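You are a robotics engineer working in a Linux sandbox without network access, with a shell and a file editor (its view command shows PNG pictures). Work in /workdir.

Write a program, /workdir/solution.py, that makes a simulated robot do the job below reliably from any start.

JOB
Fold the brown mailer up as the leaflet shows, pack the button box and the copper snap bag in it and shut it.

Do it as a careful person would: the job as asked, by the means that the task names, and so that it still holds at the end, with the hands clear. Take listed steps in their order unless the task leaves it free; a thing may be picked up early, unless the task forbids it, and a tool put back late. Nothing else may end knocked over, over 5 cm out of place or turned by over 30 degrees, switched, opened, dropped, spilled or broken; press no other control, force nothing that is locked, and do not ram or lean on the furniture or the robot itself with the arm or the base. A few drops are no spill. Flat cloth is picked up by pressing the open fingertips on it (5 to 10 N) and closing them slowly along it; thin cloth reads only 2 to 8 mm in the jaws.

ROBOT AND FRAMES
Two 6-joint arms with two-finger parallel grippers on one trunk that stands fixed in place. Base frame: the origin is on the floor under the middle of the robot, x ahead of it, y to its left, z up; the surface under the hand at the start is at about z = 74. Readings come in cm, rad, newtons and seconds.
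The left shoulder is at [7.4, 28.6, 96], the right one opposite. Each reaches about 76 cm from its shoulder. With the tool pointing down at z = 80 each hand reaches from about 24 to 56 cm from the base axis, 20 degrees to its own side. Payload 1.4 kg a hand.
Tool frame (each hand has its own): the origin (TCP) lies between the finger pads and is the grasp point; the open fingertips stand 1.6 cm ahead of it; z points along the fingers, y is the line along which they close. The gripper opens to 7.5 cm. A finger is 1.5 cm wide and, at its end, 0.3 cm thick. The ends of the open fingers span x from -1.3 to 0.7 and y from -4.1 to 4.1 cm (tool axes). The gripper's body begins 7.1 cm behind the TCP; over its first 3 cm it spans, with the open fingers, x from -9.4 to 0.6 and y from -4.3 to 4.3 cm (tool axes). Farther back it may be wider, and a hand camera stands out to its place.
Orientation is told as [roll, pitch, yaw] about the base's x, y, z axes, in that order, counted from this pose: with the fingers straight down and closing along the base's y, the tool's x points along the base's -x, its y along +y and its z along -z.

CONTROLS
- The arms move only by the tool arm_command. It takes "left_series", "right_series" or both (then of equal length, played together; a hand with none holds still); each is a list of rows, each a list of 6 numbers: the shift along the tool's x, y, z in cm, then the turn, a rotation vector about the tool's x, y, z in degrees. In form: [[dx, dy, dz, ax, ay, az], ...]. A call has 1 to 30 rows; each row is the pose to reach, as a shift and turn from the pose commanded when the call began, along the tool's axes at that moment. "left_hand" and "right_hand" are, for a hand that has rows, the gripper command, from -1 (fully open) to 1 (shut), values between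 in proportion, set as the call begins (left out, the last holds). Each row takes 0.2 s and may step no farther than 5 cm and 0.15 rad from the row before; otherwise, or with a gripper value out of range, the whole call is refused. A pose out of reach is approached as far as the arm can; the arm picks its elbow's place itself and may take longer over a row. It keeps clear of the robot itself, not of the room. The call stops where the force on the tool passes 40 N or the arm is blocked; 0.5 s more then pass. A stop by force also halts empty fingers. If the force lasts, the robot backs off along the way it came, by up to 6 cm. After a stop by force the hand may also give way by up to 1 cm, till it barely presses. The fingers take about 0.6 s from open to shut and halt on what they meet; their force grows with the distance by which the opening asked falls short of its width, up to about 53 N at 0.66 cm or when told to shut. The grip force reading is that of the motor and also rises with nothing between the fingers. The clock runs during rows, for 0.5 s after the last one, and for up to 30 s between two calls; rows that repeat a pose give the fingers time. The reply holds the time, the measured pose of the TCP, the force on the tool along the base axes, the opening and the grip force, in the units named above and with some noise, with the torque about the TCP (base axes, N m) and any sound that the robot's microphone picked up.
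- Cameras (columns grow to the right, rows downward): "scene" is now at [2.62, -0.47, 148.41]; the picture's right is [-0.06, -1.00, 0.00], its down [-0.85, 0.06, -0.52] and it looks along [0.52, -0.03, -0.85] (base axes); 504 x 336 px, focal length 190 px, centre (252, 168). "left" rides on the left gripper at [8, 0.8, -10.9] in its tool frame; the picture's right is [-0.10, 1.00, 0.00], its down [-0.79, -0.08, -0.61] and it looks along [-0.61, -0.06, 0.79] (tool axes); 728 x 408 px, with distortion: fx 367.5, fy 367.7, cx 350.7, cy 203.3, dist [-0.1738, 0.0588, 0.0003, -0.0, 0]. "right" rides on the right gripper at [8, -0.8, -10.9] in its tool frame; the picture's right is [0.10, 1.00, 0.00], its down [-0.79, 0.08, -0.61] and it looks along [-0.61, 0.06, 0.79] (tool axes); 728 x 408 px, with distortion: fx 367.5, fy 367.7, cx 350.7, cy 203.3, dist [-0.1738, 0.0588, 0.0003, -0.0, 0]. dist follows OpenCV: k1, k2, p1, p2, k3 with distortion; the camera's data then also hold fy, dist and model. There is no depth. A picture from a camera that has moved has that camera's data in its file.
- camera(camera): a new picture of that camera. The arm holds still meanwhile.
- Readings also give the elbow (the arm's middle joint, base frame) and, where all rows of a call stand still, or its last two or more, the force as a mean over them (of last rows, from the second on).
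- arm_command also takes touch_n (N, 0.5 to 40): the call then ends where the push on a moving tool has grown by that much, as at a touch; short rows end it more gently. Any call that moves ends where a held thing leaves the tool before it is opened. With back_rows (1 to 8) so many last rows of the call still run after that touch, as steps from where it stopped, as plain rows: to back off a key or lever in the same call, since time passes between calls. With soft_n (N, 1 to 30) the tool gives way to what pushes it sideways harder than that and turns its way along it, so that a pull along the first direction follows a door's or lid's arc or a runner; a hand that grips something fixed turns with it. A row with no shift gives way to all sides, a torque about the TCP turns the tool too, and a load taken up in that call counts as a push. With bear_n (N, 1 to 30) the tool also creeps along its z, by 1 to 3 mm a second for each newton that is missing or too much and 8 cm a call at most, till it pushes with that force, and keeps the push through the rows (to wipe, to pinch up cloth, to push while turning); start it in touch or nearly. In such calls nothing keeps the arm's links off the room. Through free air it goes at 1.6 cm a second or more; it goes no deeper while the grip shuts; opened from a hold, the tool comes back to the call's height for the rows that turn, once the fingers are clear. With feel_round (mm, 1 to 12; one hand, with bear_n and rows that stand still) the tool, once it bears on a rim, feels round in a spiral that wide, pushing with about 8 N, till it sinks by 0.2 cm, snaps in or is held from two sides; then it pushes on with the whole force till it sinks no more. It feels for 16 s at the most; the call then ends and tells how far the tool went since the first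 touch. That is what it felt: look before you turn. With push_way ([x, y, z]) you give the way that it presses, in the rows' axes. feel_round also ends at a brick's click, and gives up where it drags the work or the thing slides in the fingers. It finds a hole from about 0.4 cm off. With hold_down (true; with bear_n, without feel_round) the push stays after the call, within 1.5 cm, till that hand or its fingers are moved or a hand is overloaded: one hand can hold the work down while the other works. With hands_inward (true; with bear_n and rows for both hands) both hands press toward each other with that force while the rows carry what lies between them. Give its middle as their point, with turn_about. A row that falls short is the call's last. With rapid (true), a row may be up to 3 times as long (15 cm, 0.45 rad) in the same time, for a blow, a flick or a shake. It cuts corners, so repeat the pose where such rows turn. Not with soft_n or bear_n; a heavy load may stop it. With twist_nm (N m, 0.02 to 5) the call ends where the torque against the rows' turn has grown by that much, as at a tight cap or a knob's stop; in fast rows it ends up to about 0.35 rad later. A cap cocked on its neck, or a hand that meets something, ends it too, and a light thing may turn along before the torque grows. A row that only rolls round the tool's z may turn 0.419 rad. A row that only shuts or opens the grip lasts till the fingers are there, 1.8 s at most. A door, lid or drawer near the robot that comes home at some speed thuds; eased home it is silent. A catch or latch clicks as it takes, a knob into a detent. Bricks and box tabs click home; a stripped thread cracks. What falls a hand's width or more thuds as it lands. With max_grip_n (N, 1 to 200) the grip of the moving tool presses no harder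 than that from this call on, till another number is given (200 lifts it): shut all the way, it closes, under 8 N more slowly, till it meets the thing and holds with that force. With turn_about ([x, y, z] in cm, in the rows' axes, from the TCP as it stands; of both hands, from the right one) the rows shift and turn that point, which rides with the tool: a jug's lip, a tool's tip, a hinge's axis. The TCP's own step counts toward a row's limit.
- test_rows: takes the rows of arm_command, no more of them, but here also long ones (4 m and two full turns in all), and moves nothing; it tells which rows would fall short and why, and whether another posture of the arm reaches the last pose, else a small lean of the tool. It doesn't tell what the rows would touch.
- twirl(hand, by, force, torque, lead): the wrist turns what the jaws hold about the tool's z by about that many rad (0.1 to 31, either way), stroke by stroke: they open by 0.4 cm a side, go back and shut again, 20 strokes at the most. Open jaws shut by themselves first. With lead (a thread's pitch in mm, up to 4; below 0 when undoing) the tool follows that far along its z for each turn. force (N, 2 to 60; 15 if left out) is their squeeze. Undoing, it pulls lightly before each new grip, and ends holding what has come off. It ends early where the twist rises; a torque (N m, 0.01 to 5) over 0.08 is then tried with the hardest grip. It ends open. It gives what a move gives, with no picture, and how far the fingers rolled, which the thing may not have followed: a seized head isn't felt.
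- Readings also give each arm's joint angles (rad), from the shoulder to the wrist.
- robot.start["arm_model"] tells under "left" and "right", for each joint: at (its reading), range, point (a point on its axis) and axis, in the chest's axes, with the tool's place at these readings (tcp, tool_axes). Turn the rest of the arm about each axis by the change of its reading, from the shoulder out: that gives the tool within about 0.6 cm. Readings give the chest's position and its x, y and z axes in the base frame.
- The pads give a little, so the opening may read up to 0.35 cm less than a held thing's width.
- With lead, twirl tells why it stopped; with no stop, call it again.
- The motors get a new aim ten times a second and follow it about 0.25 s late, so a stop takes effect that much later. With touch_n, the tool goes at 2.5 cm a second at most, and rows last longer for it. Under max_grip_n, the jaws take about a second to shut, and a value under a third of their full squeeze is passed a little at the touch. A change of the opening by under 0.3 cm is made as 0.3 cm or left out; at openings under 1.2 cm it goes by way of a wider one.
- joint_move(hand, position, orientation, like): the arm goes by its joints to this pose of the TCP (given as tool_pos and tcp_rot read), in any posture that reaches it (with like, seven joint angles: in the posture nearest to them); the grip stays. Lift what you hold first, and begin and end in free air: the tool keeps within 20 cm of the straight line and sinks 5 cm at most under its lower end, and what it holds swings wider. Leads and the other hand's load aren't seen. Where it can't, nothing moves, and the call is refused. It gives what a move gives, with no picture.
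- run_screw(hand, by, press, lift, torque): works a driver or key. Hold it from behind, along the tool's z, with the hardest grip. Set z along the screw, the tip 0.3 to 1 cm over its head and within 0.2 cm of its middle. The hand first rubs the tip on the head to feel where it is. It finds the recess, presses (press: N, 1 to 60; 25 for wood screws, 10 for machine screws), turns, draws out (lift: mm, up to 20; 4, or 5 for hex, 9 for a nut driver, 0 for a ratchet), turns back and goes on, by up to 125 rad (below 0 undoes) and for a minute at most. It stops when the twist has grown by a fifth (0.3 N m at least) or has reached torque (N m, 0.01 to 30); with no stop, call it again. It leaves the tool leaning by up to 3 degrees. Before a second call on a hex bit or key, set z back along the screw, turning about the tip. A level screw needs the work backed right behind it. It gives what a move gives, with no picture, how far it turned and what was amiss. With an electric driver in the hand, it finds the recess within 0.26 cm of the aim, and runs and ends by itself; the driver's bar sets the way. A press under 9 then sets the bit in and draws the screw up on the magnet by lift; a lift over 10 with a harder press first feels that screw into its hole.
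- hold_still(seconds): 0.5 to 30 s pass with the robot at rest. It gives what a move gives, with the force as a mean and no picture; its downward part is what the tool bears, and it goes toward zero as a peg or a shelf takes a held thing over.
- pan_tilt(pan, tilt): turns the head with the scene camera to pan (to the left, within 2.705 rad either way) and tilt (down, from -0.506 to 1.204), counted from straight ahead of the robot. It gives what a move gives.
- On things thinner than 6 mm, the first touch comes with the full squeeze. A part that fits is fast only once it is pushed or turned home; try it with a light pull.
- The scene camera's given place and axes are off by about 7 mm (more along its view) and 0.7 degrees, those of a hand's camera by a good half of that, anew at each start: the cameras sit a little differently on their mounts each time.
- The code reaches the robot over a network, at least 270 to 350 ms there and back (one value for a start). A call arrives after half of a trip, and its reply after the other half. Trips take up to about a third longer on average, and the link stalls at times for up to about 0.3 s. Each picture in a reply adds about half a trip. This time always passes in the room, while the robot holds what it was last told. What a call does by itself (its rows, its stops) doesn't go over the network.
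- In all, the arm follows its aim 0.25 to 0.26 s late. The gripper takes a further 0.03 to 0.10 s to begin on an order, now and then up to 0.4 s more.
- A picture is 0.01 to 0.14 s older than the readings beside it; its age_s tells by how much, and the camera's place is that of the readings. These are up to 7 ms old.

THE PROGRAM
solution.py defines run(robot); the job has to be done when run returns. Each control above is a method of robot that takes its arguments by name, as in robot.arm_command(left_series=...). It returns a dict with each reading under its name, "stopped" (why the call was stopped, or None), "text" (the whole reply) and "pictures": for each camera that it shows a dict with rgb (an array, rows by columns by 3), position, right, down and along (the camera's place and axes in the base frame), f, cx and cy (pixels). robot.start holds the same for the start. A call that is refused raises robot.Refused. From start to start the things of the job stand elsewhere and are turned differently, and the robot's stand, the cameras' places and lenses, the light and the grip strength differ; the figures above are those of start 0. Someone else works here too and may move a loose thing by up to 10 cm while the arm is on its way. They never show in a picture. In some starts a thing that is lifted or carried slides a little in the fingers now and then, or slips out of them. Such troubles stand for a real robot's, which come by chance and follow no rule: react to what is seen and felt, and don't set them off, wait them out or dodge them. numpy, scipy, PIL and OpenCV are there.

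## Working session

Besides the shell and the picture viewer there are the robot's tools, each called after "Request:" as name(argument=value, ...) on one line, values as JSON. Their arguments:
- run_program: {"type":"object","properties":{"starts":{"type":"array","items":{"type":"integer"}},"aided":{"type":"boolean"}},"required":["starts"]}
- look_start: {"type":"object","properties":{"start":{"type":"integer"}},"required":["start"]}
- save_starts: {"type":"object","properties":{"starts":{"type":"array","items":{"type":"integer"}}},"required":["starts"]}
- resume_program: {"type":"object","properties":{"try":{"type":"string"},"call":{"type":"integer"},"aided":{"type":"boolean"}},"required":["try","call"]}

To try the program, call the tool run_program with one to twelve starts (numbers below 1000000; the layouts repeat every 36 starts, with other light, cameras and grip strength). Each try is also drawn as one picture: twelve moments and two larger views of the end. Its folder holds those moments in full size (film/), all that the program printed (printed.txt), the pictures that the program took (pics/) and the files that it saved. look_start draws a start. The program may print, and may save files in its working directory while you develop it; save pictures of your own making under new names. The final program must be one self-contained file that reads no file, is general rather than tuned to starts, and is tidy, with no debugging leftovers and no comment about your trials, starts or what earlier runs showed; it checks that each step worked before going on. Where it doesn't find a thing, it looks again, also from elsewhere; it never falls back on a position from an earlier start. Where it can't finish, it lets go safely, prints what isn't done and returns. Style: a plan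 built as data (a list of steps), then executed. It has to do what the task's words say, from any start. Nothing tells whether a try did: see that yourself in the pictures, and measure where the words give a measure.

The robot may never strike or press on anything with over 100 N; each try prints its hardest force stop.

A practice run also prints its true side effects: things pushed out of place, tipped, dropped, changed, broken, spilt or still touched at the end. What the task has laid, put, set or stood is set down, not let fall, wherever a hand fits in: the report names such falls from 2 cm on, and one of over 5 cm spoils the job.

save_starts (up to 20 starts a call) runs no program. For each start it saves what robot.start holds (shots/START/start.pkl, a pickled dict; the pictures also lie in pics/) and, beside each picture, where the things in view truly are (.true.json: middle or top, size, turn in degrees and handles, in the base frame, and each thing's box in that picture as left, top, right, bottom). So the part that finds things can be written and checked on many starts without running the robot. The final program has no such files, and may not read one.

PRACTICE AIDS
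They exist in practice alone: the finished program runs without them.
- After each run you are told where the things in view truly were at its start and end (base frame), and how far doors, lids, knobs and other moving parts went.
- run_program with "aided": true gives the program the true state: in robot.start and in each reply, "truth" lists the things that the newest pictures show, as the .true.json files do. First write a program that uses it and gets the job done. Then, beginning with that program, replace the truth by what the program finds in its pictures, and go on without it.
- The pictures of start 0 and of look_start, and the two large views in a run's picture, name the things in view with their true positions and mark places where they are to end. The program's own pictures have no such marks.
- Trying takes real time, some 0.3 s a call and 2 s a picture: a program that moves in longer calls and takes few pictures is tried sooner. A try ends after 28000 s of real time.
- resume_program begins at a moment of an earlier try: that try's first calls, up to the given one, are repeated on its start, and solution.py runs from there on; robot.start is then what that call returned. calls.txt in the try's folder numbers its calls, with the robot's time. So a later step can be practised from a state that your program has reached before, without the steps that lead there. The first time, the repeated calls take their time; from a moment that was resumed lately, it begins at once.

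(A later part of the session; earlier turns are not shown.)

```bash
cd /workdir && cat src/d_hands.py src/e_vision.py
```

```text
# --------------------------------------------------------------------------------------- the hands

class Hands:
    """Leads the two tools along Aims, given what is known of the errors in their readings."""

    def __init__(self, robot):
        self.robot, self.reply, self.clicks, self.adrift = robot, robot.start, 0, set()
        self.errors = {hand: np.zeros(12) for hand in HANDS}
        self.way = {hand: np.zeros(6) for hand in HANDS}
        self.command = {hand: self.read(hand) for hand in HANDS}
        self.goal = {hand: Aim(self.true(hand)) for hand in HANDS}

    def call(self, control, **arguments):
        try:
            reply = getattr(self.robot, control)(**arguments)
        except self.robot.Refused as refusal:
            raise Trouble(f'{control} was refused: {refusal}')
        if 'left_tool_pos' in reply:
            self.reply = reply
        self.clicks += 'click' in reply['text']
        return reply

    def wait(self, seconds):
        self.call('hold_still', seconds=seconds)

    def gap(self, hand):
        return self.reply[f'{hand}_finger_gap']

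    def read(self, hand):
        R = Rotation.from_euler('xyz', self.reply[f'{hand}_tcp_rot']).as_matrix() @ TOOL_DOWN
        return pose(self.reply[f'{hand}_tool_pos'], R)

    def true(self, hand):
        q = joints_for(hand, self.read(hand))[0]
        lag = np.degrees(joints_for(hand, self.command[hand])[0] - q)
        load = STIFFNESS * (lag - np.clip(lag, -FRICTION, FRICTION))
        return true_pose(hand, q - np.radians(SAG * load), self.way[hand], self.errors[hand])

    def joints(self, hand, aim):
        """Joint angles to ask for, so that the tool comes to the aim and exerts its wrench."""
        T = aim.T
        for _ in range(3):
            T = T @ inverse(true_pose(hand, joints_for(hand, T)[0], 0, self.errors[hand])) @ aim.T
        q = joints_for(hand, T)[0]
        return q + np.radians((1 / STIFFNESS + SAG) * joint_torques(hand, q, aim.wrench))

    def swing_to(self, hand, T):
        """Go by the robot's own joint move, which needs no knowledge of the last command."""
        turn = Rotation.from_matrix(T[:3, :3] @ TOOL_DOWN).as_euler('xyz')
        self.call('joint_move', hand=hand, position=T[:3, 3].tolist(), orientation=turn.tolist())
        self.command[hand] = T
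        self.goal[hand] = Aim(self.true(hand))
        self.adrift.discard(hand)

    def move(self, paths, gaps=None, shift=1.5, turn=5.7, **options):
        """Go through the Aims of one hand or both; False if a held thing left the tool on the way."""
        commands = {}
        for hand, aims in in_step(self.goal, paths, shift, turn).items():
            last, commands[hand] = self.joints(hand, self.goal[hand]), []
            for aim in aims:
                q = self.joints(hand, aim)
                self.way[hand], last = np.clip(self.way[hand] + np.degrees(q - last) / 0.15, -1, 1), q
                q = np.clip(q + np.radians((FRICTION + PLAY) * self.way[hand]), *(JOINT_RANGE + [0.01, -0.01]).T)
                commands[hand].append(Aim(forward(hand, q)))
            self.goal[hand] = aims[-1]
        options.update({f'{hand}_hand': float(np.clip(1 - gap / 3.75, -1, 1)) for hand, gap in (gaps or {}).items()})
        stop = self.play(commands, options)
        if stop:
            self.goal = {hand: Aim(self.true(hand)) for hand in HANDS}
        if stop and 'held thing' not in stop:
            raise Trouble(stop)
        return not stop

    def play(self, rows, options):
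        """Send commanded poses, and go on after a jolt or two; gives the reason if it had to stop."""
        jolts = 0
        while any(rows.values()):
            rows = in_step({hand: Aim(T) for hand, T in self.command.items()}, rows, 4.9, 8.5)
            series = {f'{hand}_series': [untwist(inverse(self.command[hand]) @ row.T).tolist() for row in path[:30]]
                      for hand, path in rows.items()}
            reply = self.call('arm_command', **series, **options)
            stop = reply['stopped']
            self.adrift |= {hand for hand in rows if f'{hand} hand out of reach' in reply['text']}
            if not stop:
                self.command.update({hand: path[:30][-1].T for hand, path in rows.items()})
                rows = {hand: path[30:] for hand, path in rows.items()}
                if max(map(float, re.findall(r'short by ([\d.]+) cm', reply['text'])), default=0) > 2.5:
                    self.command.update({hand: self.read(hand) for hand in self.adrift})
                    return 'a pose was out of reach'
                continue
            row, jolts = re.search(r'row (\d+)', stop), jolts + 1
            rows = {hand: rows[hand][int(row[1]) - 1:] if row and hand in rows else [Aim(T)]
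                    for hand, T in self.command.items()}
            self.command = {hand: self.read(hand) for hand in HANDS}
            if jolts > 2 or not row or 'force' not in stop:
                return stop
            back = in_step({hand: Aim(T) for hand, T in self.command.items()},
                           {hand: path[:1] for hand, path in rows.items()}, 1.2, 3)
            rows = {hand: back[hand] + path[1:] for hand, path in rows.items()}


# ---------------------------------------------------------------------------------------- pictures

def make_marks():
    """Points along the panels' edges and round the two slots: owner, point, way out of the card."""
    slots = [np.array([(8 * s, -1.1), (8 * s, 1.1), (8.41 * s, 1.1), (8.41 * s, -1.1)][::s]) for s in (1, -1)]
    owners, points, outward = [], [], []
    for owner, loop in [*enumerate(OUTLINES), *((0, slot) for slot in slots)]:
        for a, b in zip(loop, np.roll(loop, -1, 0)):
            count = max(1, round(np.linalg.norm(b - a) / 0.5))
            owners += [owner] * count
            points += [[*(a + (b - a) * (k + 0.5) / count), 0] for k in range(count)]
            outward += [cross([*unit(b - a), 0], UP)] * count
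    return np.array(owners), np.array(points), np.array(outward)


MARK_OWNER, MARKS, MARK_OUT = make_marks()
CORNER_OWNER = np.repeat(np.arange(len(NAMES)), [len(outline) for outline in OUTLINES])
CORNERS = np.pad(np.vstack(OUTLINES), [(0, 0), (0, 1)])
MARK_IN_SLOT = (MARK_OWNER == 0) & (np.abs(MARKS[:, :2]) < [8.6, 2]).all(1)


def first_panel(frames, eye, points):
    """The panel that the ray to each point meets first (-1: none), and at what share of the way."""
    found, share = np.full(len(points), -1), np.full(len(points), np.inf)
    for i, F in enumerate(frames):
        start, rays = (eye - F[:3, 3]) @ F[:3, :3], (points - eye) @ F[:3, :3]
        t = (np.sign(start[2]) * CARD / 2 - start[2]) / (rays[:, 2] + 1e-12)
        hits = start[:2] + t[:, None] * rays[:, :2]
        k = np.flatnonzero((t > 0) & (t < share) & (hits > OUTLINES[i].min(0)).all(1)
                           & (hits < OUTLINES[i].max(0)).all(1))
        k = k[inside(OUTLINES[i], hits[k])]
        found[k], share[k] = i, t[k]
    return found, share


def camera_pose(picture):
    return pose(picture['position'], frame(picture['along'], np.asarray(picture['right'])))


class Sheet:
    """A level grid over the table, on which pictures are laid out as if seen from above."""

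    def __init__(self, middle, half, scale, height=0.):
        self.corner, self.scale, self.z = np.asarray(middle[:2]) - half, scale, TABLE + height
        self.shape = tuple((2 * scale * np.broadcast_to(half, 2)).astype(int) + 1)
        self.points = self.at(grid(*map(np.arange, self.shape)))

    def at(self, cells):
        return np.c_[self.corner + np.atleast_2d(cells) / self.scale, np.full(len(np.atleast_2d(cells)), self.z)]


class View:
    """A picture.  Hue, the log of green over red, is low on the table, higher on card, highest on grey.

    Of the two tones, which shade hardly changes, one is higher on wood than on card, the other on grey.
    """

    def __init__(self, camera, picture):
        self.camera, self.given = camera, camera_pose(picture)
        self.focal = np.array([picture['f'], picture.get('fy', picture['f'])])
        self.centre, self.distortion = np.array([picture['cx'], picture['cy']]), picture.get('dist', (0, 0))
        rgb = picture['rgb'].astype(np.float32) + 5
        red, green, blue = np.moveaxis(rgb, 2, 0)
        red[:] = np.where(red > 254, np.maximum(red, green * (green / blue)**0.65), red)    # mend burnt-out red
        rgb = gaussian_filter(rgb, (0.7, 0.7, 0))
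        soft = np.log(gaussian_filter(rgb, (0.8, 0.8, 0)))
        self.light, self.hue, self.blue = np.log(rgb[..., 1]), soft[..., 1] - soft[..., 0], soft[..., 2] - soft[..., 0]
        self.free = np.pad(np.ones(np.array(self.hue.shape) - 4, np.float32), 2)
        self.tones = np.stack([self.blue - 3.2 * self.hue + 0.09 * soft[..., 1], self.hue - 0.06 * soft[..., 1]])
        self.C, self.table_hue, self.card = self.given, None, None

    def project(self, points):
        seen = (points - self.C[:3, 3]) @ self.C[:3, :3]
        flat = seen[:, :2] / np.maximum(seen[:, 2:], 0.01)
        flat /= np.maximum(1, np.linalg.norm(flat, axis=1, keepdims=True) / 2)
        r2 = (flat**2).sum(1, keepdims=True)
        return flat * (1 + self.distortion[0] * r2 + self.distortion[1] * r2**2) * self.focal + self.centre

    @staticmethod
    def sample(image, pixels):
        return map_coordinates(image, [pixels[..., 1], pixels[..., 0]], order=1)

    def hide(self, parts, rim):
        """Leave out what these convex parts cover, and a rim of so many pixels."""
        for part in parts:
            part = part[(part - self.C[:3, 3]) @ self.C[:3, 2] > 2]
            if len(part) > 2:
                hull = cv2.convexHull(self.project(part).astype(np.int32))
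                cv2.fillConvexPoly(self.free, hull, 0)
                cv2.polylines(self.free, [hull], True, 0, 2 * rim + 1)

    def lay(self, sheet, *images):
        pixels = self.project(sheet.points)
        return [self.sample(image, pixels).reshape(sheet.shape) for image in images]

    def learn_colours(self, middle):
        """Split the brown round a point into table and card; gives the table's hue and the card's tones."""
        hue, blue, free, *tones = self.lay(Sheet(middle, 30, 2), self.hue, self.blue, self.free, *self.tones)
        brown = (free > 0.5) & (blue < -0.25) & (hue > -0.55) & (hue < -0.06)
        if brown.sum() < 200:
            raise Trouble('the table is not in view')
        table, card = np.percentile(hue[brown], [10, 90])
        for _ in range(4):
            table, card = (np.median(hue[brown & (s * (hue - (table + card) / 2) >= 0)]) for s in (-1, 1))
        return table, np.array([np.median(tone[brown & (np.abs(hue - card) < 0.02)]) for tone in tones])

    def use_colours(self, table_hue, card_tones):
        """Mark the card with 1, other things with -1 and the arms with 0.

        Upright card in the shade is lit by the table and takes its tone, but it is much darker.
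        """
        wood, grey = self.tones - card_tones[:, None, None]
        table = (wood > 0.15) & (grey < 0) & (self.free > 0.5)
        dark = np.median(self.light[table] if table.any() else 0) - 0.55 - gaussian_filter(self.light, 0.8)
        self.table_hue = table_hue
        likeness = np.minimum(np.maximum(0.12 - np.abs(wood), dark / 3), 0.07 - grey)
        self.card = np.clip(likeness / 0.04, -1, 1) * self.free

    def cover(self, frames):
        """By how many square cm the card within the mailer's outline outweighs other things."""
        corners = (self.project(place_points(frames, CORNER_OWNER, CORNERS)) * 16).astype(np.int32)
        mask = np.zeros(self.card.shape, np.uint8)
        for i in range(len(NAMES)):
            cv2.fillPoly(mask, [corners[CORNER_OWNER == i]], 1, shift=4)
        scale = np.linalg.norm(frames[0, :3, 3] - self.C[:3, 3]) / self.focal[0]
        return cv2.mean(self.card, mask)[0] * cv2.countNonZero(mask) * scale**2

    def seek(self, M, reach, turns, pull=0.):
        """The pose near M at which the flat blank's outline covers most card."""
        small, large = Sheet(M[:3, 3], 30, 2), Sheet(M[:3, 3], 30 + reach, 2)
        card, shifts = self.lay(large, self.card)[0], Sheet([0, 0], reach, 2).points * [1, 1, 0]
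        options = []
        for turn in turns:
            turned, shape = M @ pose(0 * UP, rot(UP, turn)), np.zeros(small.shape, np.float32)
            corners = (apply(turned, CORNERS)[:, :2] - small.corner)[:, ::-1] * small.scale * 16
            for i in range(len(NAMES)):
                cv2.fillPoly(shape, [corners[CORNER_OWNER == i].astype(np.int32)], 1, shift=4)
            scores = cv2.matchTemplate(card, shape, cv2.TM_CCORR).ravel() - pull * ((shifts**2).sum(1) + turn**2 / 9)
            options.append((scores.max(), pose(shifts[scores.argmax()]) @ turned))
        return max(options, key=lambda option: option[0])[1]

    def edges(self, frames, among=slice(None)):
        """The marks that should show: owner, point, pixel, normal in the picture, whether card is behind."""
        eye = self.C[:3, 3]
        facing = np.einsum('ij,ij->i', frames[:, :3, 2], eye - frames[:, :3, 3])
        k = np.arange(len(MARKS))[among]
        local = MARKS[k] + np.outer(np.sign(facing[MARK_OWNER[k]]), UP) * CARD / 2
        points = place_points(frames, MARK_OWNER[k], local)
        pixels = self.project(points)
        ok = (self.sample(self.free, pixels) > 0.5) & (
            np.abs(facing[MARK_OWNER[k]]) > 0.17 * np.linalg.norm(points - eye, axis=1))
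        k, local, points, pixels = k[ok], local[ok], points[ok], pixels[ok]
        owners = MARK_OWNER[k]
        out, up = np.einsum('nij,nj->ni', frames[owners, :3, :3], MARK_OUT[k]), frames[owners, :3, 2]
        along = self.project(points + 0.05 * np.cross(up, out)) - pixels
        normals = along[:, ::-1] * [1, -1] / np.linalg.norm(along, axis=1, keepdims=True)
        spread = ((self.project(points + 0.05 * out) - pixels) * normals).sum(1, keepdims=True) / 0.05
        normals *= np.sign(spread)
        aside = out * np.clip(2.5 / np.abs(spread), 0.2, 2)
        front = first_panel(frames, eye, points - aside)[0]
        behind, share = first_panel(frames, eye, points + aside)
        alike = np.abs(np.einsum('ij,ij->i', up, frames[behind, :3, 2])) > 0.9
        ok = (front == owners) & (first_panel(frames, eye, points - 0.1 * out)[0] == owners) & np.where(
            MARK_IN_SLOT[k], np.abs(spread[:, 0]) > 7, (behind < 0) | ((share > 0.97) & ~alike))
        return owners[ok], local[ok], pixels[ok], normals[ok], ((behind >= 0) & ~MARK_IN_SLOT[k])[ok]

    def contrast(self, pixels, normals, on_card):
        """How much like an edge of the card the picture is at these pixels."""
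        step = self.sample(self.light, pixels - normals) - self.sample(self.light, pixels + normals)
        inner, outer = (self.sample(self.card, pixels + k * normals) for k in (-2.5, 2.5))
        tint = np.abs(self.sample(self.tones[0], pixels - normals) - self.sample(self.tones[0], pixels + normals))
        ok = (inner > -0.5) & (on_card | (outer < inner - 0.3))
        return ok * (self.sample(self.free, pixels) > 0.5) * (np.abs(step) + np.where(on_card, 0, tint))

    def match(self, frames, reach):
        """Marks with an edge within reach (cm): owner, point, pixel of the edge, normal, reach in pixels."""
        owners, local, pixels, normals, on_card = self.edges(frames)
        distance = np.linalg.norm(place_points(frames, owners, local) - self.C[:3, 3], axis=1)
        span = np.maximum(reach * self.focal[0] / distance, 2)
        ticks = np.linspace(-1, 1, 2 * int(span.max(initial=2) * 1.5) + 1)
        offsets = span[:, None] * ticks
        contrast = self.contrast(pixels[:, None] + offsets[..., None] * normals[:, None], normals[:, None],
                                 on_card[:, None])
        before, here, after = contrast[:, :-2], contrast[:, 1:-1], contrast[:, 2:]
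        worth = np.minimum(here, 0.2) * (here >= before) * (here >= after) * (1 - ticks[1:-1]**2 / 2)
        k = np.arange(len(owners)), worth.argmax(1)
        between = (before[k] - after[k]) / (before[k] - 2 * here[k] + after[k] - 1e-9) / 2
        offset = offsets[:, 1:-1][k] + np.clip(between, -0.5, 0.5) * span * (ticks[1] - ticks[0])
        ok = worth[k] > 0.03
        self.found, self.expected = ok.sum(), len(ok)
        return owners[ok], local[ok], (pixels + offset[:, None] * normals)[ok], normals[ok], span[ok]


# -------------------------------------------------------------------------- the state of the world

ERRORS = {'left': slice(0, 18), 'right': slice(18, 36), 'scene': slice(36, 42)}
STAND, FOLDS, KNOWN = slice(42, 45), slice(45, 61), 61
FOLD = dict(zip(NAMES[1:], range(FOLDS.start, FOLDS.stop)))
ROLLED = 75     # a side wall springs back from this angle unless it has clicked home
LOCKED = {hand: [FOLD[name] for name in FOLD if name in ('front', 'back') or hand in name and 'wing' not in name]
          for hand in HANDS}
MADE_OUT = 0.6      # the share of the mailer's edges that a fit has to find
ARM_SPREAD = [1, 1, 1, 2, 2, 2, 0.8, 0.5, 0.4, 0.4, 0.8, 0.6, 0.25, 0.25, 0.6, 0.2, 0.2, 0.2]
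SCENE_SPREAD = [0.7, 0.7, 1.2, 0.7, 0.7, 0.7]
JITTER = np.array([0.06, 0.06, 0.06, 0.12, 0.12, 0.12])


def state_frames(state):
    return on_table(*state[STAND]) @ panel_frames(dict(zip(NAMES[1:], state[FOLDS])))


class Eyes:
    """Fits the mailer's pose and folds, and the errors of the arms and cameras, to pictures."""

    def __init__(self, hands):
        pictures = hands.robot.start['pictures']
        self.hands = hands
        self.mounts = {hand: inverse(hands.read(hand)) @ camera_pose(pictures[hand]) for hand in HANDS}
        self.forget()

    def forget(self):
        self.state, self.colours = np.zeros(KNOWN), {}
        self.spread = np.diag(np.square(2 * ARM_SPREAD + SCENE_SPREAD + [1] * 19))

    def place(self, view, errors):
        if view.camera == 'scene':
            return view.given @ twist(errors)
        mount = self.mounts[view.camera]
        q = joints_for(view.camera, view.given @ inverse(mount))[0]
        return true_pose(view.camera, q, view.way, errors) @ mount @ twist(errors[12:])

    def take(self, camera):
        view = View(camera, self.hands.call('camera', camera=camera)['pictures'][camera])
        view.way, view.C = self.hands.way.get(camera), None
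        view.C = self.place(view, self.state[ERRORS[camera]])
        for hand in HANDS:
            parts = arm_parts(hand, self.hands.true(hand), self.hands.gap(hand))
            view.hide(parts[:3] if hand == camera else parts, 3 if camera == 'scene' else 12)
        if camera in self.colours:
            view.use_colours(*self.colours[camera])
        return view

    def misfit(self, view, state, jitter, matches):
        """Distances of the marks from their edges, and their derivatives by the state and by the jitter."""
        owners, local, pixels, normals, _ = matches
        errors, frames = state[ERRORS[view.camera]], state_frames(state)
        C = self.place(view, errors)
        view.C = C @ twist(jitter)
        points = place_points(frames, owners, local)
        here = view.project(points)
        slope = np.column_stack([((view.project(points + 1e-3 * e) - here) * normals).sum(1) / 1e-3
                                 for e in (X, Y, UP)])
        turning = lambda centre: np.radians(np.cross(points - centre, slope))
        by_jitter = -np.c_[slope @ C[:3, :3], turning(C[:3, 3]) @ C[:3, :3]]
        by_state = np.zeros((len(points), KNOWN))
        by_state[:, ERRORS[view.camera]] = by_jitter @ np.column_stack(
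            [untwist(inverse(C) @ self.place(view, errors + 1e-3 * e)) / 1e-3 for e in np.eye(len(errors))])
        by_state[:, STAND] = np.c_[slope[:, :2], turning(frames[0, :3, 3])[:, 2]]
        for i, F in enumerate(frames[1:], 1):
            by_state[:, FOLDS.start + i - 1] = CARRIES[i, owners] * (
                turning(apply(F, CREASE_POINT[i])) @ F[:3, :3] @ CREASE_AXIS[i])
        return ((here - pixels) * normals).sum(1), by_state, by_jitter

    def fit(self, views, state, spread, reaches, hints=()):
        """The likeliest state, with its spread; hints are first matches for each view."""
        mean = np.r_[state, np.zeros(6 * len(views))]
        known = block_diag(np.linalg.inv(spread), *[np.diag(JITTER**-2)] * len(views))
        x, jitters = mean.copy(), [slice(KNOWN + 6 * k, KNOWN + 6 * k + 6) for k in range(len(views))]
        for reach in [None] * bool(hints) + list(reaches):
            matches = [view.match(state_frames(x), reach) for view in views] if reach else hints
            for _ in range(2):
                curve, slope = known.copy(), known @ (x - mean)
                for view, jitter, match in zip(views, jitters, matches):
                    J = np.zeros((len(match[0]), len(x)))
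                    distance, J[:, :KNOWN], J[:, jitter] = self.misfit(view, x, x[jitter], match)
                    weight = 1 / (1 + (3 * distance / match[-1])**2) / 1.5**2
                    curve += J.T @ (weight[:, None] * J)
                    slope += J.T @ (weight * distance)
                x = x - np.linalg.solve(curve, slope)
            for view, jitter in zip(views, jitters):
                view.C = self.place(view, x[ERRORS[view.camera]]) @ twist(x[jitter])
        return x[:KNOWN], np.linalg.inv(curve)[:KNOWN, :KNOWN]

    def find_blank(self, view):
        """Begin with the flat blank, wherever it lies in the head's view; False if it is not made out."""
        view.use_colours(*view.learn_colours([45, 0]))
        M = view.seek(on_table(45, 0, 0), 30, range(0, 360, 6))
        self.state[STAND] = *M[:2, 3], yaw_of(M)
        self.spread[STAND, STAND], self.spread[FOLDS, FOLDS] = np.diag([9, 9, 36]), 0.01 * np.eye(len(NAMES) - 1)
        return self.calibrate(view)

    def calibrate(self, view):
        """Learn from one view of the flat blank; False if its edges were not made out."""
        M = on_table(*self.state[STAND])
        colours = self.colours.get(view.camera) or view.learn_colours(apply(M, [0, 6, 0]))
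        view.use_colours(*colours)
        seeming = view.seek(M, 9, range(-12, 13, 2), pull=1)
        owners, local, pixels, normals, _ = view.edges(seeming @ panel_frames({}))
        hint = owners, local, pixels, normals, np.full(len(owners), 200)
        state, spread = self.fit([view], self.state, self.spread, (1.6, 1, 0.6, 0.35, 0.2), [hint])
        if view.found < max(50, 0.55 * view.expected):
            return False
        self.state, self.spread = state, spread
        self.colours[view.camera] = colours
        for hand in HANDS:
            self.hands.errors[hand] = state[ERRORS[hand]]
            self.hands.goal[hand] = Aim(self.hands.true(hand))
        return True

    @staticmethod
    def search(views, guess, reach, turn):
        """The guess, moved to where the mailer's points fall on most card in all views."""
        points = place_points(panel_frames(dict(zip(NAMES[1:], guess[FOLDS]))), SKIN_OWNER[::17], SKIN[::17])
        shifts = grid(*[np.arange(-reach, reach + 1, 1.5)] * 2, [0])
        options = []
        for stand in guess[STAND] + np.outer(range(-turn, turn + 1, 6), UP):
            cloud = (apply(on_table(*stand), points) + shifts[:, None]).reshape(-1, 3)
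            scores = sum(view.sample(view.card, view.project(cloud)).reshape(len(shifts), -1).mean(1) for view in views)
            options.append((scores.max(), *(stand + shifts[scores.argmax()])))
        return np.r_[guess[:STAND.start], max(options)[1:], guess[FOLDS]]

    @staticmethod
    def climb(views, guess, ranges):
        """From a guess, the pose and folds at which the mailer's outline covers most card in all views."""
        def worth(state):
            frames = state_frames(state)
            return sum(view.cover(frames) for view in views) - 0.15 * np.abs(state - guess)[FOLDS].sum()

        state = guess
        for size in (1, 0.4):
            scans = [(i, state[i] + size * step * np.arange(-2, 3))
                     for i, step in enumerate((0.5, 0.5, 1.5), STAND.start)]
            scans += [(i, np.arange(*span, 8) if size == 1 else np.clip(state[i] + np.arange(-9, 10, 3), *span))
                      for i, span in ranges.items()]
            for i, values in scans:
                state = max([state] + [np.where(np.arange(KNOWN) == i, value, state) for value in values], key=worth)
        return state

    def refine(self, views, state, loose):
        """Fit pose and folds to the edges; gives the fit's worth, its share of edges found, and the state."""
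        doubts, state = np.where(np.isin(range(KNOWN), list(loose)), 5, 2.), state.copy()
        for hand in HANDS:
            doubts[FOLD[f'{hand} top']] = 0.01
            if state[FOLD[f'{hand} outer']] > ROLLED:
                state[LOCKED[hand]], doubts[LOCKED[hand]] = 89.5, 0.01
        spread = block_diag(self.spread[:STAND.start, :STAND.start], np.diag(doubts[STAND.start:]**2))
        cameras = [view.C for view in views]
        fitted = self.fit(views, state, spread, (1, 0.6, 0.35, 0.25))[0]
        cover = sum(view.cover(state_frames(fitted)) for view in views)
        found, expected = np.sum([(view.found, view.expected) for view in views], axis=0)
        for view, C in zip(views, cameras):
            view.C = C
        state[STAND.start:] = fitted[STAND.start:]
        return cover + found - 0.7 * expected, found / max(expected, 1), state

    def track(self, views, changes):
        """Follow the mailer, given the angles that some folds should have now; False if it is not made out."""
        hoped, ranges = self.state.copy(), {}
        for name, angle in changes.items():
            i = FOLD[name]
            hoped[i], ranges[i] = angle, (min(angle - 10, self.state[i] - 10, 0), max(angle, self.state[i]) + 25)
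        guesses = [hoped, self.state][:1 + bool(changes)]
        fits = [self.refine(views, hoped, ranges)]
        for reach, turn, loose in ((10.5, 24, ranges), (21, 180, dict.fromkeys(FOLD.values(), (-10, 130)))):
            starts = guesses + [self.search(views, guess, reach, turn) for guess in guesses]
            fits += [self.refine(views, self.climb(views, start, loose), loose) for start in starts]
            _, share, state = max(fits, key=lambda fit: fit[0])
            if share > MADE_OUT:
                self.state = state
                return True
        return False
```

```bash
cd /workdir && cat src/f_items.py src/g_job.py src/h_place.py
```

```text
# ------------------------------------------------------------------------------ the things to pack

def box_looks(x, y, top, body):
    """A white label with a blue stripe and a yellow disc: each feature's weight and contrast with the table."""
    stripe, disc = top * (y > 0.65), np.hypot(x + 2.3, y + 0.75) < 1.05
    return {'hue': (0.34, 0.3 * body), 'haze': (0.33, 0.3 * body - 0.55 * disc),
            'light': (0.33, 0.7 * top - 0.6 * stripe)}


def bag_looks(x, y, top, body):
    """Clear film round a heap of glinting snaps, with an empty header."""
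    snaps, header = (top + body) / 2 * (x < 2.2), top * (x >= 2.2)
    return {'copper': (0.6, 0.16 * snaps + 0.04 * header), 'film': (0.22, 0.08 * header - 0.1 * snaps),
            'grain': (0.18, 0.11 * snaps)}


def pinched_bag_looks(x, y, top, body):
    """The bag keeps a waist where the jaws have held it."""
    waist = np.abs(y) < 0.9 + 0.4 * np.abs(x + 0.3)
    return bag_looks(x, y, top * waist, body * waist)


@dataclass(eq=False)
class Item:
    """A thing to pack.  Its frame T lies on the surface under its middle, x along its long side."""
    name: str
    hand: str
    size: tuple
    core: float         # x of the middle of its solid part
    gaps: tuple         # the least and the most opening while it is held
    berth: float        # its u in the box
    looks: tuple        # models of it in a picture; all but the first count only once it has been gripped
    level: float        # the height of what shows of it
    likeness: float     # the least score at which it counts as found
    T = in_hand = None
    gripped = moved = packed = False

    def points(self, T):
        return apply(T, grid(np.linspace(-0.5, 0.5, 7), np.linspace(-0.5, 0.5, 5), [1]) * self.size)

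    def seek(self, view, middle, half, scale):
        """The pose at which the picture is most like the item, and how much so (up to 1)."""
        sheet, cells = Sheet(middle, np.add(half, 6), scale, self.level), Sheet([0, 0], 6, scale)
        blur = lambda image, cm: gaussian_filter(np.float32(image), cm * scale)
        light, hue, blue, free = (blur(image, 0.15) for image in
                                  view.lay(sheet, view.light, view.hue, view.blue, view.free))
        if free.max() < 0.9:
            return None, 0.
        free, grain = free > 0.9, blur((light - blur(light, 0.5))**2, 0.3)**0.5
        contrast = lambda image, *limits: np.clip(image - np.median(image[free]), *limits or (-9, 9)) * free
        seen = {'light': contrast(light), 'hue': contrast(hue), 'haze': contrast(blue - hue),
                'grain': contrast(grain, 0, 0.15), 'copper': contrast(blue - 2 * hue, -0.03, 0.4),
                'film': contrast(hue, -0.3, 0.15)}
        ray = view.C[:3, 3] - sheet.points.mean(0)

        def match(yaw, form):
            x, y, _ = (cells.points @ rot(UP, yaw)).T.reshape(3, *cells.shape)
            covers = lambda at, rim=0: np.float32(np.maximum(np.abs(x - at[0]) - self.size[0] / 2,
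                                                             np.abs(y - at[1]) - self.size[1] / 2) < rim)
            top, foot, near = covers((0, 0)), covers(ray @ rot(UP, yaw) * self.level / ray[2]), covers((0, 0), 1.4)
            mean = lambda image, weights: cv2.matchTemplate(image, weights, cv2.TM_CCORR) / near.sum()
            scores = 0
            for name, (weight, model) in self.looks[form](x, y, top, np.maximum(top, foot)).items():
                model = blur(model, 0.15 + 0.3 / scale)
                model = near * (model - model[near > 0].mean())
                variance = mean(seen[name]**2, near) - mean(seen[name], near)**2
                scores += 2 * weight * mean(seen[name], model) / (variance + model[near > 0].var())
            cell = np.unravel_index(scores.argmax(), scores.shape)
            doubt = 0 if self.T is None else 0.04 * sind(yaw - yaw_of(self.T))**2
            return scores.max() - doubt, yaw, form, *sheet.at(np.add(cell, 6 * scale))[0, :2]

        forms = range(len(self.looks) if self.gripped else 1)
        _, yaw, form, _, _ = max(match(yaw, form) for yaw in range(0, 360, 15) for form in forms)
        score, yaw, _, x, y = max(match(yaw + turn, form) for turn in range(-10, 11, 2))
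        return on_table(x, y, yaw), score

    def find(self, view):
        T, score = self.seek(view, [48, 0], [30, 62], 2)
        self.T = T if score > self.likeness else None
        return self.T is not None

    def lies_in(self, M, views):
        """Whether it hides the card of its own half of the bottom."""
        sheet = Sheet(apply(M, [self.berth + 0.7, 0.45, 0]), 1.8, 3, 1.5)
        card, seen = np.sum([view.lay(sheet, view.card, view.free) for view in views], axis=(0, 2, 3))
        return card < 0.55 * seen


def make_items():
    return [Item('button box', 'right', (7.5, 4.5, 1.8), 0, (3.4, 5.2), 2.3, (box_looks,), 1.8, 0.66),
            Item('copper snap bag', 'left', (8.8, 5.1, 1.7), -1.1, (0.17, 2.), -3.5, (bag_looks, pinched_bag_looks),
                 1.2, 0.63)]


# ------------------------------------------------------------------------------ looking and moving

LOOKOUT = {hand: sighting(hand, np.array([43, 0, 79]), 25, 10, -50, 45) for hand in HANDS}
LID_LOOKOUT = {hand: sighting(hand, np.array([46, 0, 84]), 20, 20, 10, 35, (-0.55, 0.65)) for hand in HANDS}
CALIBRATION_VIEWS = [(25, 10, -50, 45), (20, 0, -110, 34), (20, 20, -30, 34), (55, 20, 30, 34), (40, 0, 30, 26)]
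BLANK_MIDDLE = np.array([0, 6, 0])


class Room:
    """The table: its near edge, how far it is clear ahead, and where other things stand on it."""

    def __init__(self, view, own_points):
        self.sheet = sheet = Sheet([50, 0], np.array([35, 75]), 1)
        x, y, _ = sheet.points.T.reshape(3, *sheet.shape)
        hue, free = view.lay(sheet, gaussian_filter(view.hue, 1), view.free)
        own = (cKDTree(own_points[:, :2]).query(sheet.points[:, :2])[0] < 3).reshape(sheet.shape)
        known = (free > 0.5) & ~own
        unlike = np.abs(hue - view.table_hue)
        wood, other = known & (unlike < 0.11), known & (unlike > 0.16)
        share = lambda part, axis: (wood & part).sum(axis) / ((known & part).sum(axis) + 1)
        self.edge = x[np.argmax(share(np.abs(y) < 40, 1) > 0.6), 0] + 1
        ends = y[0, share((x > self.edge) & (x < self.edge + 35), 0) > 0.5]
        table = (x > self.edge) & (y > ends.min(initial=0)) & (y < ends.max(initial=0))
        clutter = table & other
        self.far = x[((clutter & (np.abs(y) < 25)).sum(1) > 8) & (x[:, 0] > self.edge + 25), 0].min(initial=85)
        self.space = distance_transform_edt(np.pad(table & ~clutter & (free > 0.5), 1))[1:-1, 1:-1]
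        self.obstacles = np.vstack([sheet.points[clutter.ravel()] + h * UP for h in range(1, 14, 3)])

    def margin(self, points):
        """How far points keep from the table's edges and from other things."""
        return map_coordinates(self.space, (points[:, :2] - self.sheet.corner).T, order=1)


class Job:
    """What is known of the mailer, the things and the room, and ways to move among them."""

    def __init__(self, robot):
        self.hands = Hands(robot)
        self.eyes = Eyes(self.hands)
        self.items, self.room, self.load, self.pressed = make_items(), None, None, False
        self.tries = Counter()      # of each step of the present stage

    @property
    def M(self):
        return on_table(*self.eyes.state[STAND])

    @property
    def folds(self):
        return dict(zip(NAMES[1:], self.eyes.state[FOLDS]))

    def height(self, hand):
        """Of the fingertips over the table."""
        return apply(self.hands.true(hand), FINGERTIP * UP)[2] - TABLE

    def obstacles(self, without=None):
        things = [item.points(item.T) for item in self.items if item.T is not None and item is not without]
        return np.vstack([mailer_points(self.M, self.folds), self.room.obstacles, *things])

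    def route(self, hand, aim, gap, others):
        """The simplest way through the air that keeps clear of everything, else the clearest."""
        start, tree = self.hands.goal[hand], cKDTree(others)
        load = self.load.points(self.load.in_hand) if self.load and self.load.hand == hand else np.zeros((0, 3))

        def clearance(T):
            points = np.vstack([arm_points(hand, T, gap), apply(T, load)])
            return min(tree.query(points, distance_upper_bound=4)[0].min(), points[:, 2].min() - TABLE,
                       reach_margin(hand, T) + 3)

        ends = [(end.T[:3, 3], clearance(end.T)) for end in (start, aim)]
        wanted = lambda T: min(3, *(there + 0.25 * np.linalg.norm(T[:3, 3] - at) for at, there in ends)) - 0.4
        halfway = (joints_for(hand, start.T)[0] + joints_for(hand, aim.T)[0]) / 2
        detours = [Aim(forward(hand, halfway + q)) for q in np.random.default_rng(0).normal(0, 0.35, (40, 6))]
        best, direct = (-np.inf, [aim.T]), start.towards(aim, 4)[:-1] if len(load) else []    # a load is kept level
        for vias in (direct, [aim.up(8)], [start.up(8)], [start.up(8), aim.up(8)], [start.back(8), aim.back(8)],
                     [start.up(16), aim.up(16)], [LOOKOUT[hand]], [start.up(8), LOOKOUT[hand], aim.up(8)],
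                     *([via, aim.up(6)] for via in detours), *([start.back(6), via, aim.back(6)] for via in detours)):
            if all(reach_margin(hand, via.T) > 0 for via in vias):
                stops = [start, *vias, aim]
                path = [T for a, b in zip(stops, stops[1:]) for T in joint_path(hand, a.T, b.T, 0.09)]
                slacks = list(itertools.takewhile(lambda s: s > best[0], (clearance(T) - wanted(T) for T in path)))
                if len(slacks) == len(path):
                    best = min(slacks), path
                if best[0] > (0 if len(vias) < 2 else -0.5):
                    break
        return [Aim(T) for T in best[1]]

    def fly(self, aims, gaps=None):
        """Go through free air to Aims in the base frame."""
        paths, hands = {}, self.hands
        for hand, aim in aims.items():
            other = OTHER[hand]
            others = [self.obstacles(self.load), arm_points(other, aims.get(other, hands.goal[other]).T, 4)]
            paths[hand] = self.route(hand, aim, (gaps or {}).get(hand, hands.gap(hand)), np.vstack(others))
        hands.move(paths, gaps, 4.6, 8)
        for hand in aims:
            if hand in hands.adrift or np.linalg.norm((hands.read(hand) - hands.command[hand])[:3, 3]) > 2.5:
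                with contextlib.suppress(Trouble):
                    hands.swing_to(hand, hands.command[hand])

    def to(self, hand, aim, gap):
        """Fly to an Aim in the mailer's frame."""
        self.fly({hand: self.M @ aim}, {hand: gap})

    def both(self, paths, gaps=None, **options):
        """Go through Aims in the mailer's frame, to their end even if the card leaves the fingers."""
        paths = {hand: [self.M @ aim for aim in path] for hand, path in paths.items()}
        if not self.hands.move(paths, gaps, **options):
            self.hands.move({hand: path[-1:] for hand, path in paths.items()}, gaps, **options)

    def do(self, hand, path, gap=None, **options):
        self.both({hand: path}, None if gap is None else {hand: gap}, **options)

    def let_go(self):
        """Set down what is carried, ease the fingers and draw back each hand that is near something."""
        hands, tree = self.hands, cKDTree(self.obstacles())
        for hand in HANDS:
            here = Aim(hands.true(hand))
            if self.load and self.load.hand == hand:
                here = here.up(min(0, TABLE + 2 - here.T[2, 3]))
                self.load.T, self.load = None, None
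            if min(tree.query(here.T[:3, 3])[0], here.T[2, 3] - TABLE) < 5:
                gap = {hand: min(7.5, hands.gap(hand) + 2)}
                for path, gaps in (([here], None), ([here] * 3, gap), ([here.back(4), here.back(6).up(4)], None)):
                    with contextlib.suppress(Trouble):
                        hands.move({hand: path}, gaps, max_grip_n=200 if gaps else 30)

    def find_blank(self):
        """Look for the flat blank with the head, and again with the head and the arms turned elsewhere."""
        for aims, pan, tilt in ((PARKED, 0., 1.), (PARKED, 0.15, 0.9), (RAISED, -0.15, 1.1), (RAISED, 0., 1.)):
            for hand in HANDS:
                self.hands.swing_to(hand, aims[hand].T)
            self.hands.call('pan_tilt', pan=pan, tilt=tilt)
            self.eyes.forget()
            view = self.eyes.take('scene')
            if self.eyes.find_blank(view):
                return view
        raise Trouble('the blank is not to be seen')

    def survey(self):
        """Find the blank, the things and the free table, and learn the errors of the arms and cameras."""
        for _ in range(3):
            view = self.find_blank()
            own = [item.points(item.T) for item in self.items if item.find(view)]
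            self.room = Room(view, np.vstack([mailer_points(self.M, {}), *own]))
            middle, learnt = np.clip(apply(self.M, BLANK_MIDDLE), [41, -8, 0], [48, 8, TABLE]), []
            for sight in CALIBRATION_VIEWS:
                self.fly({hand: sighting(hand, middle - 2 * SIDE[hand] * Y, *sight) for hand in HANDS})
                learnt.append([self.eyes.calibrate(self.eyes.take(hand)) for hand in HANDS])
            before = self.M
            if np.sum(learnt, axis=0).min() >= 3 and self.try_look({}) and self.lies_at(before, 1, 3):
                return
        raise Trouble('the blank was not made out from near, or did not lie still')

    def lies_at(self, goal, shift, turn):
        off = inverse(goal) @ self.M
        return np.linalg.norm(off[:2, 3]) < shift and abs(yaw_of(off)) < turn

    def try_look(self, changes):
        """See where the mailer is now and how far its folds have gone; False if it is not made out."""
        at_lid = 'lid' in changes or any('wing' in name for name in changes) or self.folds['right wing'] > 30
        for aims in (LID_LOOKOUT, LOOKOUT)[::1 if at_lid else -1]:
            self.fly(aims)
            if max(map(self.hands.gap, HANDS)) > 1:
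                self.hands.move({hand: [aims[hand]] * 2 for hand in HANDS}, dict.fromkeys(HANDS, 0))
            views = [self.eyes.take(camera) for camera in ('scene', *HANDS)]
            if self.eyes.track(views, changes):
                for item in self.items:
                    if item.T is None and self.folds['left outer'] > ROLLED and not item.packed:
                        item.packed = item.lies_in(self.M, views)
                return True
        return False

    def look(self, changes):
        if not self.try_look(changes):
            raise Trouble('the mailer is not to be made out')

    def view_beside_mailer(self, camera):
        view = self.eyes.take(camera)
        corners = place_points(state_frames(self.eyes.state), CORNER_OWNER, CORNERS)
        view.hide([corners[CORNER_OWNER == i] for i in range(len(NAMES))], 3)
        return view

    def find(self, item):
        """Look for a thing with the head, the arms out of its way in turn, and then with the hands."""
        for aims, cameras in ((PARKED, ['scene']), (LOOKOUT, ['scene', *HANDS]), (RAISED, ['scene'])):
            self.fly(aims)
            if any(item.find(self.view_beside_mailer(camera)) for camera in cameras):
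                return
        raise Trouble(f'the {item.name} is not to be seen')


# ------------------------------------------------------------------------------ placing the mailer

FACING = on_table(43.5, 0, -90)     # the front wall towards the robot, for all but the first folds
NOTCH, SHOULDER, FRONT_WAIST, BACK_WAIST, THUMB_CUT = np.array([     # hollow corners; where to come down
    [(10, 11.65, 0), (12.3, 12.3, 0)], [(7.9, 21.45, 0), (9.5, 22.6, 0)], [(13.85, -5.95, 0), (15.3, -7.4, 0)],
    [(13.85, 5.95, 0), (15.3, 7.4, 0)], [(0, -10.8, 0), (0, -13, 0)]])
CAGES = [(a * [s, 1, 1], b * [-s, 1, 1])[::order]
         for a, b in ((FRONT_WAIST, SHOULDER), (FRONT_WAIST, BACK_WAIST), (NOTCH, NOTCH), (THUMB_CUT, SHOULDER))
         for s in (1, -1) for order in (1, -1)]


def sideways(job):
    """The pose in which the front wall lies before one hand and the lid before the other."""
    x = min(max(job.room.edge + 12, 38), job.room.far - 24.5)
    return on_table(x, 0, 0 if abs(yaw_of(job.M)) < 90 else 180) @ pose(-BLANK_MIDDLE)


def glide(start, goal, pivot, count=16):
    """Poses on the table from one to another, along which the pivot goes straight."""
    a, b, turn = apply(start, pivot), apply(goal, pivot), wrap(yaw_of(goal) - yaw_of(start))
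    return [on_table(*(a + (b - a) * k)[:2], yaw_of(start) + turn * k) @ pose(-pivot) for k in np.linspace(0, 1, count)]


def posts(cage, M, corner=0, height=0., down=0., squeeze=0., before=None):
    """Aims that stand the edges of the shut fingers flat on the table, in two corners of the blank.

    When they come sliding from the pose before, they also push against the table's friction.
    """
    points, aims = [apply(M, spots[corner]) + height * UP for spots in cage], []
    for hand, spots, point, facing in zip(HANDS, cage, points, points[::-1]):
        slide = 0 * UP if before is None else point - apply(before, spots[corner])
        out = (point - arm_base(hand)) * [1, 1, 0]
        lean = np.interp(np.linalg.norm(out), [45, 60], [0, 30])
        camera = SIDE[hand] * cross(out, UP)
        if np.linalg.norm(cage[0][0] - cage[1][0]) < 25:      # so close, the wrists have to lean apart
            out, lean, camera = SIDE[hand] * Y, 15, -X
        aims.append(tip_on(point, unit(out) * sind(lean) - UP * cosd(lean), camera,
                           squeeze * unit(facing - point) + down * (0.6 * slide / (np.linalg.norm(slide) + 0.1) - UP)))
    return aims


def cage_holds(job, cage, M):
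    """Whether both hands can stand in these corners, on the table and clear of each other."""
    for corner in (1, 0):
        aims = dict(zip(HANDS, posts(cage, M, corner)))
        if (job.room.margin(apply(M, [spots[corner] for spots in cage])).min() < 1.5
                or min(reach_margin(hand, aim.T) for hand, aim in aims.items()) < 4):
            return False
    left, right = (arm_points(hand, aim.T, 0) for hand, aim in aims.items())
    return cKDTree(left).query(right)[0].min() > 5


def plan_drag(job):
    """The pair of corners by which the blank gets farthest towards its place, and its poses on the way."""
    goal = sideways(job)
    shifted = pose(apply(goal, BLANK_MIDDLE) + 4 * X - apply(job.M, BLANK_MIDDLE)) @ job.M
    for end in (goal, shifted):
        poses = glide(job.M, end, BLANK_MIDDLE)
        cage, way = max(((cage, list(itertools.takewhile(lambda M: cage_holds(job, cage, M), poses)))
                         for cage in CAGES), key=lambda option: len(option[1]))
        if len(way) > 3:
            return cage, way
    raise Trouble('the blank cannot be reached from two sides')


def drag_blank(job):
    """Stand two fingertips in hollow corners of the flat blank and slide it between them."""
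    cage, way = plan_drag(job)
    first, last = way[0], way[-1]
    go = lambda *stops, **options: job.hands.move(dict(zip(HANDS, zip(*stops))), **options)
    job.fly(dict(zip(HANDS, posts(cage, first, 1, 4))), dict.fromkeys(HANDS, 0))
    go(posts(cage, first, 1, 0.5), posts(cage, first, 1, 0, 4), posts(cage, first, 0, 0, 4, 2),
       posts(cage, first, 0, 0, 4, 4), shift=0.8)
    go(*(posts(cage, M, 0, 0, 4, 2.5, before) for before, M in zip(way, way[1:])))
    job.eyes.state[STAND] = *last[:2, 3], yaw_of(last)
    go(posts(cage, last, 0, 0, 2), posts(cage, last, 1, 0.5), posts(cage, last, 1, 5))


def turn_box(job, goal):
    """Slide the box by its standing front wall, as far towards a pose as one grip goes."""
    poses, options = glide(job.M, goal, 0 * UP), []
    behind = mailer_points(np.eye(4), job.folds)
    behind = cKDTree(behind[behind[:, 1] > 2])

    def room(hand, M, grip):
        arm = np.vstack([arm_points(hand, M @ aim.T, 3) for aim in (grip, grip.up(6))])
        clear = behind.query(apply(inverse(M), arm))[0].min()
        return min(reach_margin(hand, M @ grip.T), reach_margin(hand, M @ grip.up(6).T) + 4, 4 * clear - 4)

    for hand, way, u, lean in itertools.product(HANDS, (1, -1), (-4, 4), (0, 8, 16, 25, -15)):
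        z = -UP * cosd(lean) - way * X * sind(lean)
        grip = tip_aim([u, -HALF_WIDTH - 3.5 * cosd(job.folds['front']), 3.6], z, way * X)
        margins = list(itertools.takewhile(lambda margin: margin > 6, (room(hand, M, grip) for M in poses)))
        before_lid = apply(inverse(job.M), LOOKOUT[hand].T[:3, 3])[1] < 10
        ease = min(margins, default=0) - abs(lean) / 5
        options.append((before_lid and len(margins) > 3, len(margins), ease, hand, grip))
    _, count, _, hand, grip = max(options, key=lambda option: option[:3])
    if count < 3:
        raise Trouble('the front wall is out of reach')
    job.fly({OTHER[hand]: PARKED[OTHER[hand]], hand: job.M @ grip.up(6)}, {hand: 3})
    job.do(hand, [grip])
    job.do(hand, [grip] * 3, 0, max_grip_n=200)
    job.do(hand, [inverse(job.M) @ M @ grip.up(0.2) for M in poses[:count]])
    job.eyes.state[STAND] = *poses[count - 1][:2, 3], yaw_of(poses[count - 1])
    job.do(hand, [grip])
    job.do(hand, [grip] * 2, 3)
    job.do(hand, [grip.up(7)], shift=2.5)


def lay_sideways(job):
    if job.folds['front'] > 60:
        turn_box(job, sideways(job))
    else:
        drag_blank(job)
```

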